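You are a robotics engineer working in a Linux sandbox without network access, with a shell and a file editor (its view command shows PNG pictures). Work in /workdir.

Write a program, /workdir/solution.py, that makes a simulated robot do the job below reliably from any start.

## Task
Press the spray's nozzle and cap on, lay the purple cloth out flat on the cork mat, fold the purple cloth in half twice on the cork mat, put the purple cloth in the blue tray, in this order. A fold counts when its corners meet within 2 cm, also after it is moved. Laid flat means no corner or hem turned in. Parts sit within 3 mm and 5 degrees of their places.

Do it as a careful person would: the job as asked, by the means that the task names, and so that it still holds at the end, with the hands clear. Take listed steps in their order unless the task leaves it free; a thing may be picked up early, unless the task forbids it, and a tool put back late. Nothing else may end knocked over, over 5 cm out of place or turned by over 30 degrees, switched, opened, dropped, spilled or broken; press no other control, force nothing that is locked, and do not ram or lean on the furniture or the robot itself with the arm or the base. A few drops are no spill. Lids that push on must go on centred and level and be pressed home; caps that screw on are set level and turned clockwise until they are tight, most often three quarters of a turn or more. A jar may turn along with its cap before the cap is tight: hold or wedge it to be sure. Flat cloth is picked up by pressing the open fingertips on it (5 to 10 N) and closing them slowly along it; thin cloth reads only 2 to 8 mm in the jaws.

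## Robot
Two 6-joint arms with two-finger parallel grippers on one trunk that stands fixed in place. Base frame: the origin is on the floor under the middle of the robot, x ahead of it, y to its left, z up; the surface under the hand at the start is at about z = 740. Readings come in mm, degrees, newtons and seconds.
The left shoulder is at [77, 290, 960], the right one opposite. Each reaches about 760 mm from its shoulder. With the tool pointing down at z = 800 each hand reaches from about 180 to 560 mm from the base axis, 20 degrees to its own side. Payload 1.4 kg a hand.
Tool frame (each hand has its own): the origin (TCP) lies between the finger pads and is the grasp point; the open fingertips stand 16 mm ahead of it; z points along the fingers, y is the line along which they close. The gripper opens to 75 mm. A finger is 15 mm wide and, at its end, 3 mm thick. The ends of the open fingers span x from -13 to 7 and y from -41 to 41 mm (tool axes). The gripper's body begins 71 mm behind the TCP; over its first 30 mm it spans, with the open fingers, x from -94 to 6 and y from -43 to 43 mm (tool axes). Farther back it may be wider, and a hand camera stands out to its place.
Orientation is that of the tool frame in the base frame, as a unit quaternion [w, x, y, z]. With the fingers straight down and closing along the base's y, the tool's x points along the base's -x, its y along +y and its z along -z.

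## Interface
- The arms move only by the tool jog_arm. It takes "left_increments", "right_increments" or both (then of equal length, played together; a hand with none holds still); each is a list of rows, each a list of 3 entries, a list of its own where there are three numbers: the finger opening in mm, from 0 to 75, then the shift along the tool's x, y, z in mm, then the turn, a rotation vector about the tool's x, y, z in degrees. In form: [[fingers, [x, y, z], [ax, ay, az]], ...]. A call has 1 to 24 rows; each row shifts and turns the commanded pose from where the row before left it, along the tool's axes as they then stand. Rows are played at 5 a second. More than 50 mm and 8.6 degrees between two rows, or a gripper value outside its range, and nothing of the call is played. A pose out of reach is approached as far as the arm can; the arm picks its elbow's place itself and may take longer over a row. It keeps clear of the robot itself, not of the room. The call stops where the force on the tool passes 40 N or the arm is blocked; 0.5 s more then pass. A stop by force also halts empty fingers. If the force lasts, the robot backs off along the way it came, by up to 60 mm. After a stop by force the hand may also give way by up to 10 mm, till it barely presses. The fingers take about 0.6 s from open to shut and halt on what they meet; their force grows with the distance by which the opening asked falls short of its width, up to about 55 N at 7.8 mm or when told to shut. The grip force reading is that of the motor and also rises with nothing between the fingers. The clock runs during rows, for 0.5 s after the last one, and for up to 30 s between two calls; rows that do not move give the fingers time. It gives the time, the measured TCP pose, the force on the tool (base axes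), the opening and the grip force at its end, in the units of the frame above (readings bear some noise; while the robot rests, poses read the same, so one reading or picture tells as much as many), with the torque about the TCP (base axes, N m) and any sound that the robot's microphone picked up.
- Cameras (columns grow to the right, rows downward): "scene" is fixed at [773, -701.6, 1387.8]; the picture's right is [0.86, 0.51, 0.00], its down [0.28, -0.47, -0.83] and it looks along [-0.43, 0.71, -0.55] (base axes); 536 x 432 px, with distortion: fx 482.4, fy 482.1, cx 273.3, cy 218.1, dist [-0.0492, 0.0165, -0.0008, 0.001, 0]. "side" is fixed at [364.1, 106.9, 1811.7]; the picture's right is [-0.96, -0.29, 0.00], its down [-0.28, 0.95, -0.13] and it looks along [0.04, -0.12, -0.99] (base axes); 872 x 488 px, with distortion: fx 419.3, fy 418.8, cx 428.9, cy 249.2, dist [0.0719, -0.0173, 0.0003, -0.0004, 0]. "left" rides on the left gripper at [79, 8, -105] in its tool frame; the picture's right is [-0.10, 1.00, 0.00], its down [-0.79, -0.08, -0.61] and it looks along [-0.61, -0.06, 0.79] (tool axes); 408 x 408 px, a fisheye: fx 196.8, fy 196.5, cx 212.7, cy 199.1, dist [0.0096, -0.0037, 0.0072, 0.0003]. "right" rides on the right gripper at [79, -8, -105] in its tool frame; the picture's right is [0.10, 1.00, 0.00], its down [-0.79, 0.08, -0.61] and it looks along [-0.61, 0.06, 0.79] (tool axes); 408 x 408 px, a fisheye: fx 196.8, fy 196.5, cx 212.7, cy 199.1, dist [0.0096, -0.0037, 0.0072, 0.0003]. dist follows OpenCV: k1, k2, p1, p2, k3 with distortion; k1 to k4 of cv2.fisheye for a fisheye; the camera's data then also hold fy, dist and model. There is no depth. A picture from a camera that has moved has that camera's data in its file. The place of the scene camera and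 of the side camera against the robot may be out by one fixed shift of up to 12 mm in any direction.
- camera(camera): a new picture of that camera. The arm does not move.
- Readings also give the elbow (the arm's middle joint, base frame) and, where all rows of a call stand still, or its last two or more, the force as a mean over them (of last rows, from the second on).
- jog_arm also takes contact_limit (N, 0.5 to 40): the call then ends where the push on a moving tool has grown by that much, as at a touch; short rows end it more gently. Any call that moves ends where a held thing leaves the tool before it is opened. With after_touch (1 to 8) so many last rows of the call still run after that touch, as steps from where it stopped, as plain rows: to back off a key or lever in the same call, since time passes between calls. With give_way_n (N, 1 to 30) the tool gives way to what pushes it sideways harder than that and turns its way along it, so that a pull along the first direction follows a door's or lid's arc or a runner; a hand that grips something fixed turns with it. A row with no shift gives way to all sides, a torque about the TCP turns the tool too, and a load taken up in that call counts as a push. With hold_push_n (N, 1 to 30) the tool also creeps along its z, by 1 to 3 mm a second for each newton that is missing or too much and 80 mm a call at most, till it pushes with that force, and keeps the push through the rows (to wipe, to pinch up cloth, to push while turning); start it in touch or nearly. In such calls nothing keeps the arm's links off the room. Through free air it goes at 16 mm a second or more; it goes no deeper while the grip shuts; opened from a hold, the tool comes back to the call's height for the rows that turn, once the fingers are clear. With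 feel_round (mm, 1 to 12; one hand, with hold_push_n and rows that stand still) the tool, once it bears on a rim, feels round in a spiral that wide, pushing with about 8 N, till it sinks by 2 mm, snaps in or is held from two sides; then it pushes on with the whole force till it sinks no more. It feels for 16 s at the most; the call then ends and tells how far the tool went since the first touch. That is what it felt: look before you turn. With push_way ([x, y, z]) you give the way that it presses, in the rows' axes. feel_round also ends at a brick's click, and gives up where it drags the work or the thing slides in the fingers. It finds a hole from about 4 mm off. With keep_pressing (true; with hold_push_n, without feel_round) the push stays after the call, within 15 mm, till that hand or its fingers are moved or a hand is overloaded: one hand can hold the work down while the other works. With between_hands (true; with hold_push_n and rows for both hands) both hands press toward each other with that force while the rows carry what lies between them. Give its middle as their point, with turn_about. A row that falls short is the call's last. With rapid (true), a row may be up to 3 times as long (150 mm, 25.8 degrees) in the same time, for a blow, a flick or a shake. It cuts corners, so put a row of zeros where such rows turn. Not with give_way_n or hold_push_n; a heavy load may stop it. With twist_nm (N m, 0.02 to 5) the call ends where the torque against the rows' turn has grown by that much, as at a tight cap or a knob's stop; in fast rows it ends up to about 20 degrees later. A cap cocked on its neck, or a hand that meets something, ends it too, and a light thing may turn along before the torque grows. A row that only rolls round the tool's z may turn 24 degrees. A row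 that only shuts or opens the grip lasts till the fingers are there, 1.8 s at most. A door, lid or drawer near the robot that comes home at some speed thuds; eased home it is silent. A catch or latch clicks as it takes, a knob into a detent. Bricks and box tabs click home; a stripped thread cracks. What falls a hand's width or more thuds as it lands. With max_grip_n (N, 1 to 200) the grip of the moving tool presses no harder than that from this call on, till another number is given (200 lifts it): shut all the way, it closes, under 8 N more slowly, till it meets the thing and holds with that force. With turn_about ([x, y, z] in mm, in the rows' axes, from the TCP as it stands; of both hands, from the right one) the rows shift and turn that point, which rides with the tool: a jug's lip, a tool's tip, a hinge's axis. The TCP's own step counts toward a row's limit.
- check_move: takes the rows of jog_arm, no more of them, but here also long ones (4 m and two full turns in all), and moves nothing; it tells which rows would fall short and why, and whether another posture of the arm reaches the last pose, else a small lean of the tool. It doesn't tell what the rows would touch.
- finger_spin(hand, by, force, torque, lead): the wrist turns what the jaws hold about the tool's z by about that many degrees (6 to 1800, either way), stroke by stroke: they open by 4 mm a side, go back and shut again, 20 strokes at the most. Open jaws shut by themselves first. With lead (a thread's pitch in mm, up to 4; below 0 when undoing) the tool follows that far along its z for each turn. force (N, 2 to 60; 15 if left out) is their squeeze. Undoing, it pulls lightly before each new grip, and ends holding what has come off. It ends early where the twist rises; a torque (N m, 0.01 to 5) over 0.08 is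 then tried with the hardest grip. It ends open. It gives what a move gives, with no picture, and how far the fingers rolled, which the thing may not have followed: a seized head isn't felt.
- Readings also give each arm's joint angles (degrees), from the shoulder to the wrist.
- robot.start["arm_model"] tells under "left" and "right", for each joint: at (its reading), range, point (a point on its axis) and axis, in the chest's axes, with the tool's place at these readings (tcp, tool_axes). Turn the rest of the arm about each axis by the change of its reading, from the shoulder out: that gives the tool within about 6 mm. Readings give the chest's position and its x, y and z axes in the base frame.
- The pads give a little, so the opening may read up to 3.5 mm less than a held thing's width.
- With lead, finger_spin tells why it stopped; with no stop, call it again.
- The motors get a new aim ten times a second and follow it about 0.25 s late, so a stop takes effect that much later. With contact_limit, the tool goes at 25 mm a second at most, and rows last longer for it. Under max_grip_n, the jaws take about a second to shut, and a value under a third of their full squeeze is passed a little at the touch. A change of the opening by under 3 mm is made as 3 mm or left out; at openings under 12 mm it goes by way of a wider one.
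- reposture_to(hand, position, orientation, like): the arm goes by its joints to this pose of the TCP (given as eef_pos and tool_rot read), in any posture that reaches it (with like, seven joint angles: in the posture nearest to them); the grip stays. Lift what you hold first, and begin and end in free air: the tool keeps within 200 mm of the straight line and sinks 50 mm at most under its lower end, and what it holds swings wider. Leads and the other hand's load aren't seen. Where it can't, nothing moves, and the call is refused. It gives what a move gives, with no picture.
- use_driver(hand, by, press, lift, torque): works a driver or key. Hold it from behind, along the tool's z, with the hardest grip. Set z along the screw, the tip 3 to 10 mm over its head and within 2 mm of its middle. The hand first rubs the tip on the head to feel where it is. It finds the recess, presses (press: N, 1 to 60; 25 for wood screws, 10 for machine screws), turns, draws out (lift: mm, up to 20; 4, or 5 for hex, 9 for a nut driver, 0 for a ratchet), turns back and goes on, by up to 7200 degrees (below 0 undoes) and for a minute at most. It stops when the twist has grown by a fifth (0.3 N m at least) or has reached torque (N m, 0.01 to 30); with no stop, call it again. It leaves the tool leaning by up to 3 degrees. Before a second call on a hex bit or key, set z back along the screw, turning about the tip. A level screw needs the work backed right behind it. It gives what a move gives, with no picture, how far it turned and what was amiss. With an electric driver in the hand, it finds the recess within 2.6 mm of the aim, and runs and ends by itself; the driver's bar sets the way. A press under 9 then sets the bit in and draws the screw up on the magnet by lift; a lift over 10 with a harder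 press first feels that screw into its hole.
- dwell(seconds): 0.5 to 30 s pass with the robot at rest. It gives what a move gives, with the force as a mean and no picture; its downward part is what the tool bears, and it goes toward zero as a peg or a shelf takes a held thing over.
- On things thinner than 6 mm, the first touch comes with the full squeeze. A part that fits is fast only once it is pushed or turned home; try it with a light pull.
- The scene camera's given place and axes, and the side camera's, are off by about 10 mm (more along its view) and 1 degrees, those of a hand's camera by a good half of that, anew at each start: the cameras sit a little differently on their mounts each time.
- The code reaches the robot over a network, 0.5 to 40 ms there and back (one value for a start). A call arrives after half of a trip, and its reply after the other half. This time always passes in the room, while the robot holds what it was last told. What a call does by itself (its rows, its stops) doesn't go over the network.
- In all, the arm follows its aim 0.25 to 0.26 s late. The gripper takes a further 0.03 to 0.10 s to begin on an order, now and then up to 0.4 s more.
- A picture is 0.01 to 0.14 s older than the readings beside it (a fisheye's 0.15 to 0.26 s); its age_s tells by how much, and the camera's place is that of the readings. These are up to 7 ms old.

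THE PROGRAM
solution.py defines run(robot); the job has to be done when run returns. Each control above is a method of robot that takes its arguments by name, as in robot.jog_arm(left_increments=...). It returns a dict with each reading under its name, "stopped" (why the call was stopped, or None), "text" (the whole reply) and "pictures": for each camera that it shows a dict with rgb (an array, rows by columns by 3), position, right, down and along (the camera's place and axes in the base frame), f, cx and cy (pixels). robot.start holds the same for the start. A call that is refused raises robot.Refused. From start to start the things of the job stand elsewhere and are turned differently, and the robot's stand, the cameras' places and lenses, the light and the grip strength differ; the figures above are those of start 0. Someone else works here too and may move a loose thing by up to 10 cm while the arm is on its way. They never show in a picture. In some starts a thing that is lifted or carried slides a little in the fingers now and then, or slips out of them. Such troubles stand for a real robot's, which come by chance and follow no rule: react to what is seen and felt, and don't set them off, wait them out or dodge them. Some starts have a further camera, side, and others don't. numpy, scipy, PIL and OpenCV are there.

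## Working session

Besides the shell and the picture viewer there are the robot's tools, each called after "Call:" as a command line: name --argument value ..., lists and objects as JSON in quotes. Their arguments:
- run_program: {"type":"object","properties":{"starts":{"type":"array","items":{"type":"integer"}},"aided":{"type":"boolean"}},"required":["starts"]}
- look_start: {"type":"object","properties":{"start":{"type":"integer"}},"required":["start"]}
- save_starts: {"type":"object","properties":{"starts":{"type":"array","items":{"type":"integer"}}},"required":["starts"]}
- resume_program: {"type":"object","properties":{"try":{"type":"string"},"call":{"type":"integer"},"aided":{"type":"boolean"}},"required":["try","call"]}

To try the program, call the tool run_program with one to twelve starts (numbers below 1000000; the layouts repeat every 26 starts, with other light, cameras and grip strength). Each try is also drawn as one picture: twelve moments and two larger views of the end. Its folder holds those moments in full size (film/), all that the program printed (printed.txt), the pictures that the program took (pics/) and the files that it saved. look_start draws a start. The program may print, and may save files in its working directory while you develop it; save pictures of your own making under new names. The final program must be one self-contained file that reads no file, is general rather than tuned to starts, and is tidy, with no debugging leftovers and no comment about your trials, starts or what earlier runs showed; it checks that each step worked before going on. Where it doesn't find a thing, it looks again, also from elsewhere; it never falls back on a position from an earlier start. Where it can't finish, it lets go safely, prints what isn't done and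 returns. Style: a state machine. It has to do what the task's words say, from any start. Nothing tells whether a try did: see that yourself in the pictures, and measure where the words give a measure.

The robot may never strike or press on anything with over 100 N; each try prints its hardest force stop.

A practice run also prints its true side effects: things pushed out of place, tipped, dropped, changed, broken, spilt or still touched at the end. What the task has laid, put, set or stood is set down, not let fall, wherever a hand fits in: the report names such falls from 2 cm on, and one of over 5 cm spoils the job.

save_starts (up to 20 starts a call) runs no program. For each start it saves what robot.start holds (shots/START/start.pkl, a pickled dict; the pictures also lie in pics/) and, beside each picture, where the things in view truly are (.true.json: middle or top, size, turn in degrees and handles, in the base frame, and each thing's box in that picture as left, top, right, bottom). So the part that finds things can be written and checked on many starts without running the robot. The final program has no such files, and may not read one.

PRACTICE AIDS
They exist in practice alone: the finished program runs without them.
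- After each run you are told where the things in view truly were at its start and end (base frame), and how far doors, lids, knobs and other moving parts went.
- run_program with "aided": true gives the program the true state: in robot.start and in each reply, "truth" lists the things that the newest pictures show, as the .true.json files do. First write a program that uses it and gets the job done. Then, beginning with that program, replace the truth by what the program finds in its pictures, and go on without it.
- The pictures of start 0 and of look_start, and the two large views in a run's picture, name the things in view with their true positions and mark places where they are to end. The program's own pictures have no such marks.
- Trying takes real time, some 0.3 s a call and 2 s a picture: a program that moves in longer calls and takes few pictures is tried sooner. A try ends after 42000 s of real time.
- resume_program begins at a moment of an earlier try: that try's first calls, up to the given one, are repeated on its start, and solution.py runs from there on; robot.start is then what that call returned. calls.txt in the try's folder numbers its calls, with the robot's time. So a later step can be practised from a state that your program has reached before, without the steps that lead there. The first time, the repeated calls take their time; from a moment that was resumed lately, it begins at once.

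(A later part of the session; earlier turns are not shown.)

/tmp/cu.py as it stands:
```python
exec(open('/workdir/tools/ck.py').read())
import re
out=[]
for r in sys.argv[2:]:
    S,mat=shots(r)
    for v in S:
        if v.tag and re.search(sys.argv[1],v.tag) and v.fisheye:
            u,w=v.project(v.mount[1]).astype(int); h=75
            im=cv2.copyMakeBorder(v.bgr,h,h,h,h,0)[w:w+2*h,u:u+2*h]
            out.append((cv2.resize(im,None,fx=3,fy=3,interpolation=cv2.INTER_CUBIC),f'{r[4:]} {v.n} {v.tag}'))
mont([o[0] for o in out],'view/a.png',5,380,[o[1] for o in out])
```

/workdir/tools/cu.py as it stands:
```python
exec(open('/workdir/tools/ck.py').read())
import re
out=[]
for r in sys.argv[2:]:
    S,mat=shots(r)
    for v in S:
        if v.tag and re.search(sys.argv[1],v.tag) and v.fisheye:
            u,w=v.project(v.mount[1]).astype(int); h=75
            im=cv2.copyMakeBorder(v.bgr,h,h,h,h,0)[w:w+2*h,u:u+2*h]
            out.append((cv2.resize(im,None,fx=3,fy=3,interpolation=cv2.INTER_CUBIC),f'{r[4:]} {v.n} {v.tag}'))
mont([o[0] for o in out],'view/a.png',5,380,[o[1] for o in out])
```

View /workdir/view/a.png

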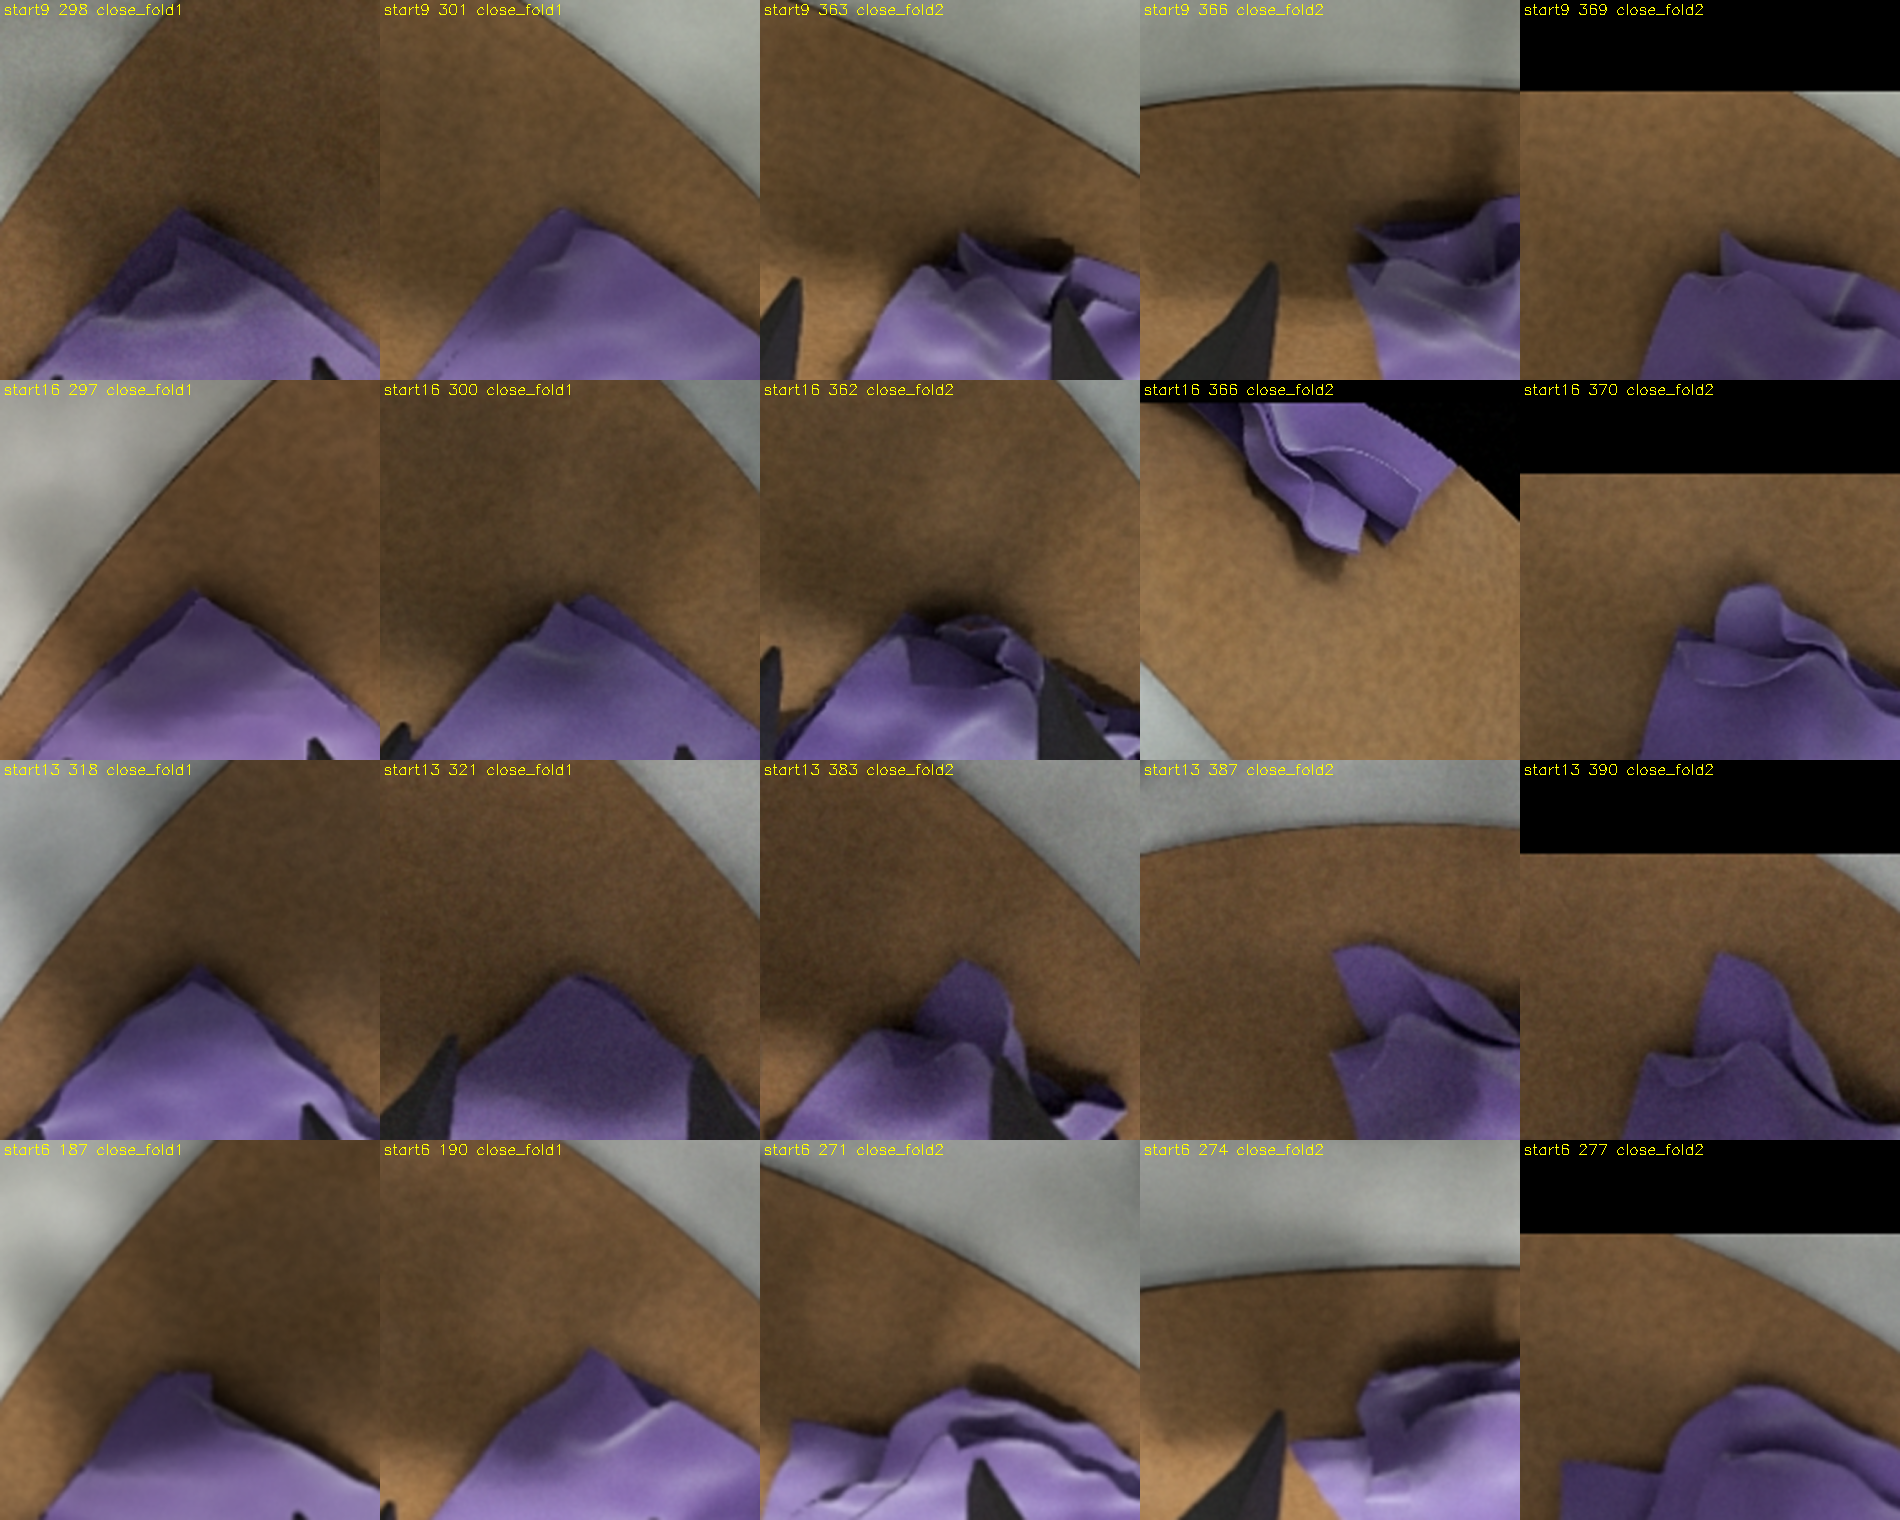

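```bash
cd /workdir; cat src/dev.py | sed -n 1,97p; grep -h -i "checkp" runs/094_start{9,16,13,6,10}/dev.txt; ls /tmp/*.pkl /workdir/ck* 2>/dev/null | head
```

```text
import types,pickle,os,io,builtins,traceback
np.set_printoptions(precision=1,suppress=True,linewidth=160)
_log=open('dev.txt','w')
NCALL=[0];CALLS=[]
def log(*a):
    builtins.print(f'[{NCALL[0]}]',*[np.round(x,2) if isinstance(x,float) else x for x in a],file=_log,flush=True)
class Wrap:
    def __init__(s,robot): s.r=robot;s.start=robot.start;s.Refused=robot.Refused;s.truth={};s.note(robot.start);s.pics=[];s.rig=None
    def note(s,r):
        for t in r.get('truth') or []:
            if 'centre' in t or t['name'] not in s.truth: s.truth[t['name']]=t
    def __getattr__(s,n):
        def f(**k):
            r=getattr(s.r,n)(**k);NCALL[0]+=1;s.note(r)
            if n!='camera': CALLS.append((NCALL[0],n,k,{a:b for a,b in r.items() if a not in('pictures','truth','text')}))
            if r.get('stopped'): log('STOP',n,r['stopped'])
            for l in r.get('text','').split('\n'):
                if l and not l.startswith(('t:','left_','right_','chest','left joints','right joints','stopped in row','stops so far','hardest press')) and n!='camera': log('TEXT',l[:300])
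            return r
        return f
SHOTS=[]
_View=View
class View(_View):
    def __init__(s,p):
        super().__init__(p); s.pic=p; s.n=NCALL[0]; s.tag=''
        w=W[0]
        if w is not None:
            s.truth=dict(w.truth)
            if w.rig is not None and w.rig.mat is not None: s.arms={a.side:(a.pose,a.width,a.q,a.model.camera_mount()) for a in w.rig.arms}
        SHOTS.append(s)
        if len(SHOTS)>12: SHOTS[-12]=types.SimpleNamespace(**{k:v for k,v in SHOTS[-12].__dict__.items() if k!='image' and (k!='pic' or SHOTS[-12].tag or globals().get('ALLSHOTS'))})
W=[None]
def dump():
    rig=W[0].rig
    pickle.dump(({a:b for a,b in W[0].start.items() if a not in('pictures','truth','text')},CALLS),open('calls.pkl','wb'))
    pickle.dump(dict(mat=(rig.mat.centre,rig.mat.axes) if rig and rig.mat else None,shots=[{k:v for k,v in s.__dict__.items() if k in('pic','n','tag','truth','arms','origin','axes','mount')} for s in SHOTS if s.tag or globals().get('ALLSHOTS')]),open('shots.pkl','wb'))
def T(name):
    return [t for n,t in W[0].truth.items() if name in n][0]
def world(p):
    m=W[0].rig.mat
    return m.centre+(np.array(p,float)-MATTRUE[0])@m.axes.T
MATTRUE=[None]
class _P(pickle.Pickler):
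    def persistent_id(s,o): return 'robot' if o is W[0] else None
    def reducer_override(s,o):
        if isinstance(o,type) and globals().get(o.__name__) is o and o.__name__ in MINE: return _cls,(o.__name__,)
        return NotImplemented
def _cls(n): return globals()[n]
def _enc(o,seen):
    if o is W[0]: return ('@robot',)
    if isinstance(o,type): return ('@cls',o.__name__)
    if type(o).__name__ in MINE:
        if id(o) in seen: return ('@ref',id(o))
        seen.add(id(o)); return ('@obj',type(o).__name__,id(o),_enc({k:v for k,v in o.__dict__.items() if k not in('reply','pic','truth','seen','arms0','recheck')},seen))
    if isinstance(o,dict): return ('@dict',[(_enc(k,seen),_enc(v,seen)) for k,v in o.items()])
    if isinstance(o,list): return [_enc(v,seen) for v in o]
    if isinstance(o,tuple): return ('@tup',[_enc(v,seen) for v in o])
    return o
def _dec(o,seen):
    if isinstance(o,list): return [_dec(v,seen) for v in o]
    if isinstance(o,tuple):
        if o[0]=='@robot': return W[0]
        if o[0]=='@cls': return globals()[o[1]]
        if o[0]=='@ref': return seen[o[1]]
        if o[0]=='@tup': return tuple(_dec(v,seen) for v in o[1])
        if o[0]=='@dict': return {_dec(k,seen):_dec(v,seen) for k,v in o[1]}
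        x=seen[o[2]]=object.__new__(globals()[o[1]]);x.__dict__.update(_dec(o[3],seen));return x
    return o
class _Mine:
    def __contains__(s,n): return isinstance(globals().get(n),type) and getattr(globals()[n],'__module__','')==Rig.__module__ and n!='Wrap'
MINE=_Mine()
def checkpoint(name,extra=None):
    rig=W[0].rig
    rig.left.play([None])
    W[0].truth['@last']={k:v for k,v in LAST.items() if k in('prs','before')}
    pickle.dump((_enc((rig,extra),set()),NCALL[0],MATTRUE[0],W[0].truth),open(f'ck_{rig.reply["t"]:.1f}.pkl','wb'))
    log('CHECKPOINT',name,'t',rig.reply['t'],'call',NCALL[0])
def begin(robot):
    W[0]=w=Wrap(robot)
    if robot.start['t']>0:
        import glob
        fs=sorted(glob.glob(f'/workdir/runs/*/ck_{robot.start["t"]:.1f}.pkl'))
        for f in fs[::-1]:
            st,NCALL[0],MATTRUE[0],tr=pickle.load(open(f,'rb'))
            rig,extra=_dec(st,{})
            if norm(rig.right.kin.forward(rig.right.q)[0]-robot.start['right_eef_pos'])<1.5: break
        else: raise SystemExit('no checkpoint '+str(fs))
        w.truth={**tr,**w.truth};LAST.update(tr.get('@last',{}));w.rig=rig;[a.resync(False) for a in rig.arms];rig.reply=robot.start
        return rig,extra
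    if 'cork mat' in w.truth: MATTRUE[0]=np.array(w.truth['cork mat']['top'])
    return None,None
def run(robot):
    rig,extra=begin(robot)
    try: experiment(W[0],rig,extra)
    except Exception:
        log(traceback.format_exc()); builtins.print('EXC',traceback.format_exc()[-100:])
    finally: dump()
[264] CHECKPOINT fold_first t 454.3 call 264
[304] CHECKPOINT take_end t 509.4 call 304
[372] CHECKPOINT stow_cloth t 585.3 call 372
[263] CHECKPOINT fold_first t 430.9 call 263
[303] CHECKPOINT take_end t 484.9 call 303
[373] CHECKPOINT stow_cloth t 571.4 call 373
[273] CHECKPOINT fold_first t 461.0 call 273
[324] CHECKPOINT take_end t 529.0 call 324
[139] CHECKPOINT fold_first t 207.6 call 139
[193] CHECKPOINT take_end t 276.5 call 193
[615] CHECKPOINT fold_first t 983.9 call 615
[382] CHECKPOINT fold_first t 681.9 call 382
[447] CHECKPOINT take_end t 767.0 call 447
/tmp/calls.pkl
/tmp/ck_8.3.pkl
/tmp/shots.pkl
```

```bash
cd /workdir && wc -l src/*.py && ls tools
```

```text
   188 src/arm.py
    42 src/arm0.py
   223 src/calib.py
   289 src/cloth.py
   136 src/clothsee.py
    97 src/dev.py
    14 src/dev0.py
    87 src/exp_base.py
   136 src/exp_classic.py
    27 src/exp_damage.py
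    11 src/exp_edge.py
    42 src/exp_fold.py
   104 src/exp_fold2.py
    50 src/exp_fold3.py
    42 src/exp_job.py
    57 src/exp_lift2.py
    25 src/exp_mirror.py
    47 src/exp_mount.py
   124 src/exp_old2.py
    27 src/exp_prim.py
    43 src/exp_rake.py
    26 src/exp_rel.py
    38 src/exp_scoop.py
     7 src/exp_spray.py
    16 src/exp_two.py
   300 src/fold.py
   176 src/fold_crease.py
   228 src/fold_ctx10.py
   176 src/fold_old.py
   208 src/fold_slay.py
   242 src/fold_twohand.py
   320 src/job.py
   301 src/job_crease.py
   302 src/job_ctx10.py
   302 src/job_old.py
   302 src/job_slay.py
   138 src/kin.py
    26 src/main.py
   182 src/parts.py
   163 src/plan.py
   142 src/slay.py
   247 src/spray.py
    70 src/view.py
  5723 total
bo
bot.py
brief.sh
build.sh
ck.py
common.py
crop.py
cu.py
dev.sh
fake.py
fit0.py
fit1.py
fit2.py
fit3.py
flat.py
force.py
joints.py
kin0.py
last.py
logs.py
mont.py
multi.py
py
res.sh
rows.py
seq.py
shots.py
show.sh
smoke.py
sp.py
spreads.py
story.py
summ.py
tops.py
zoom.py
```

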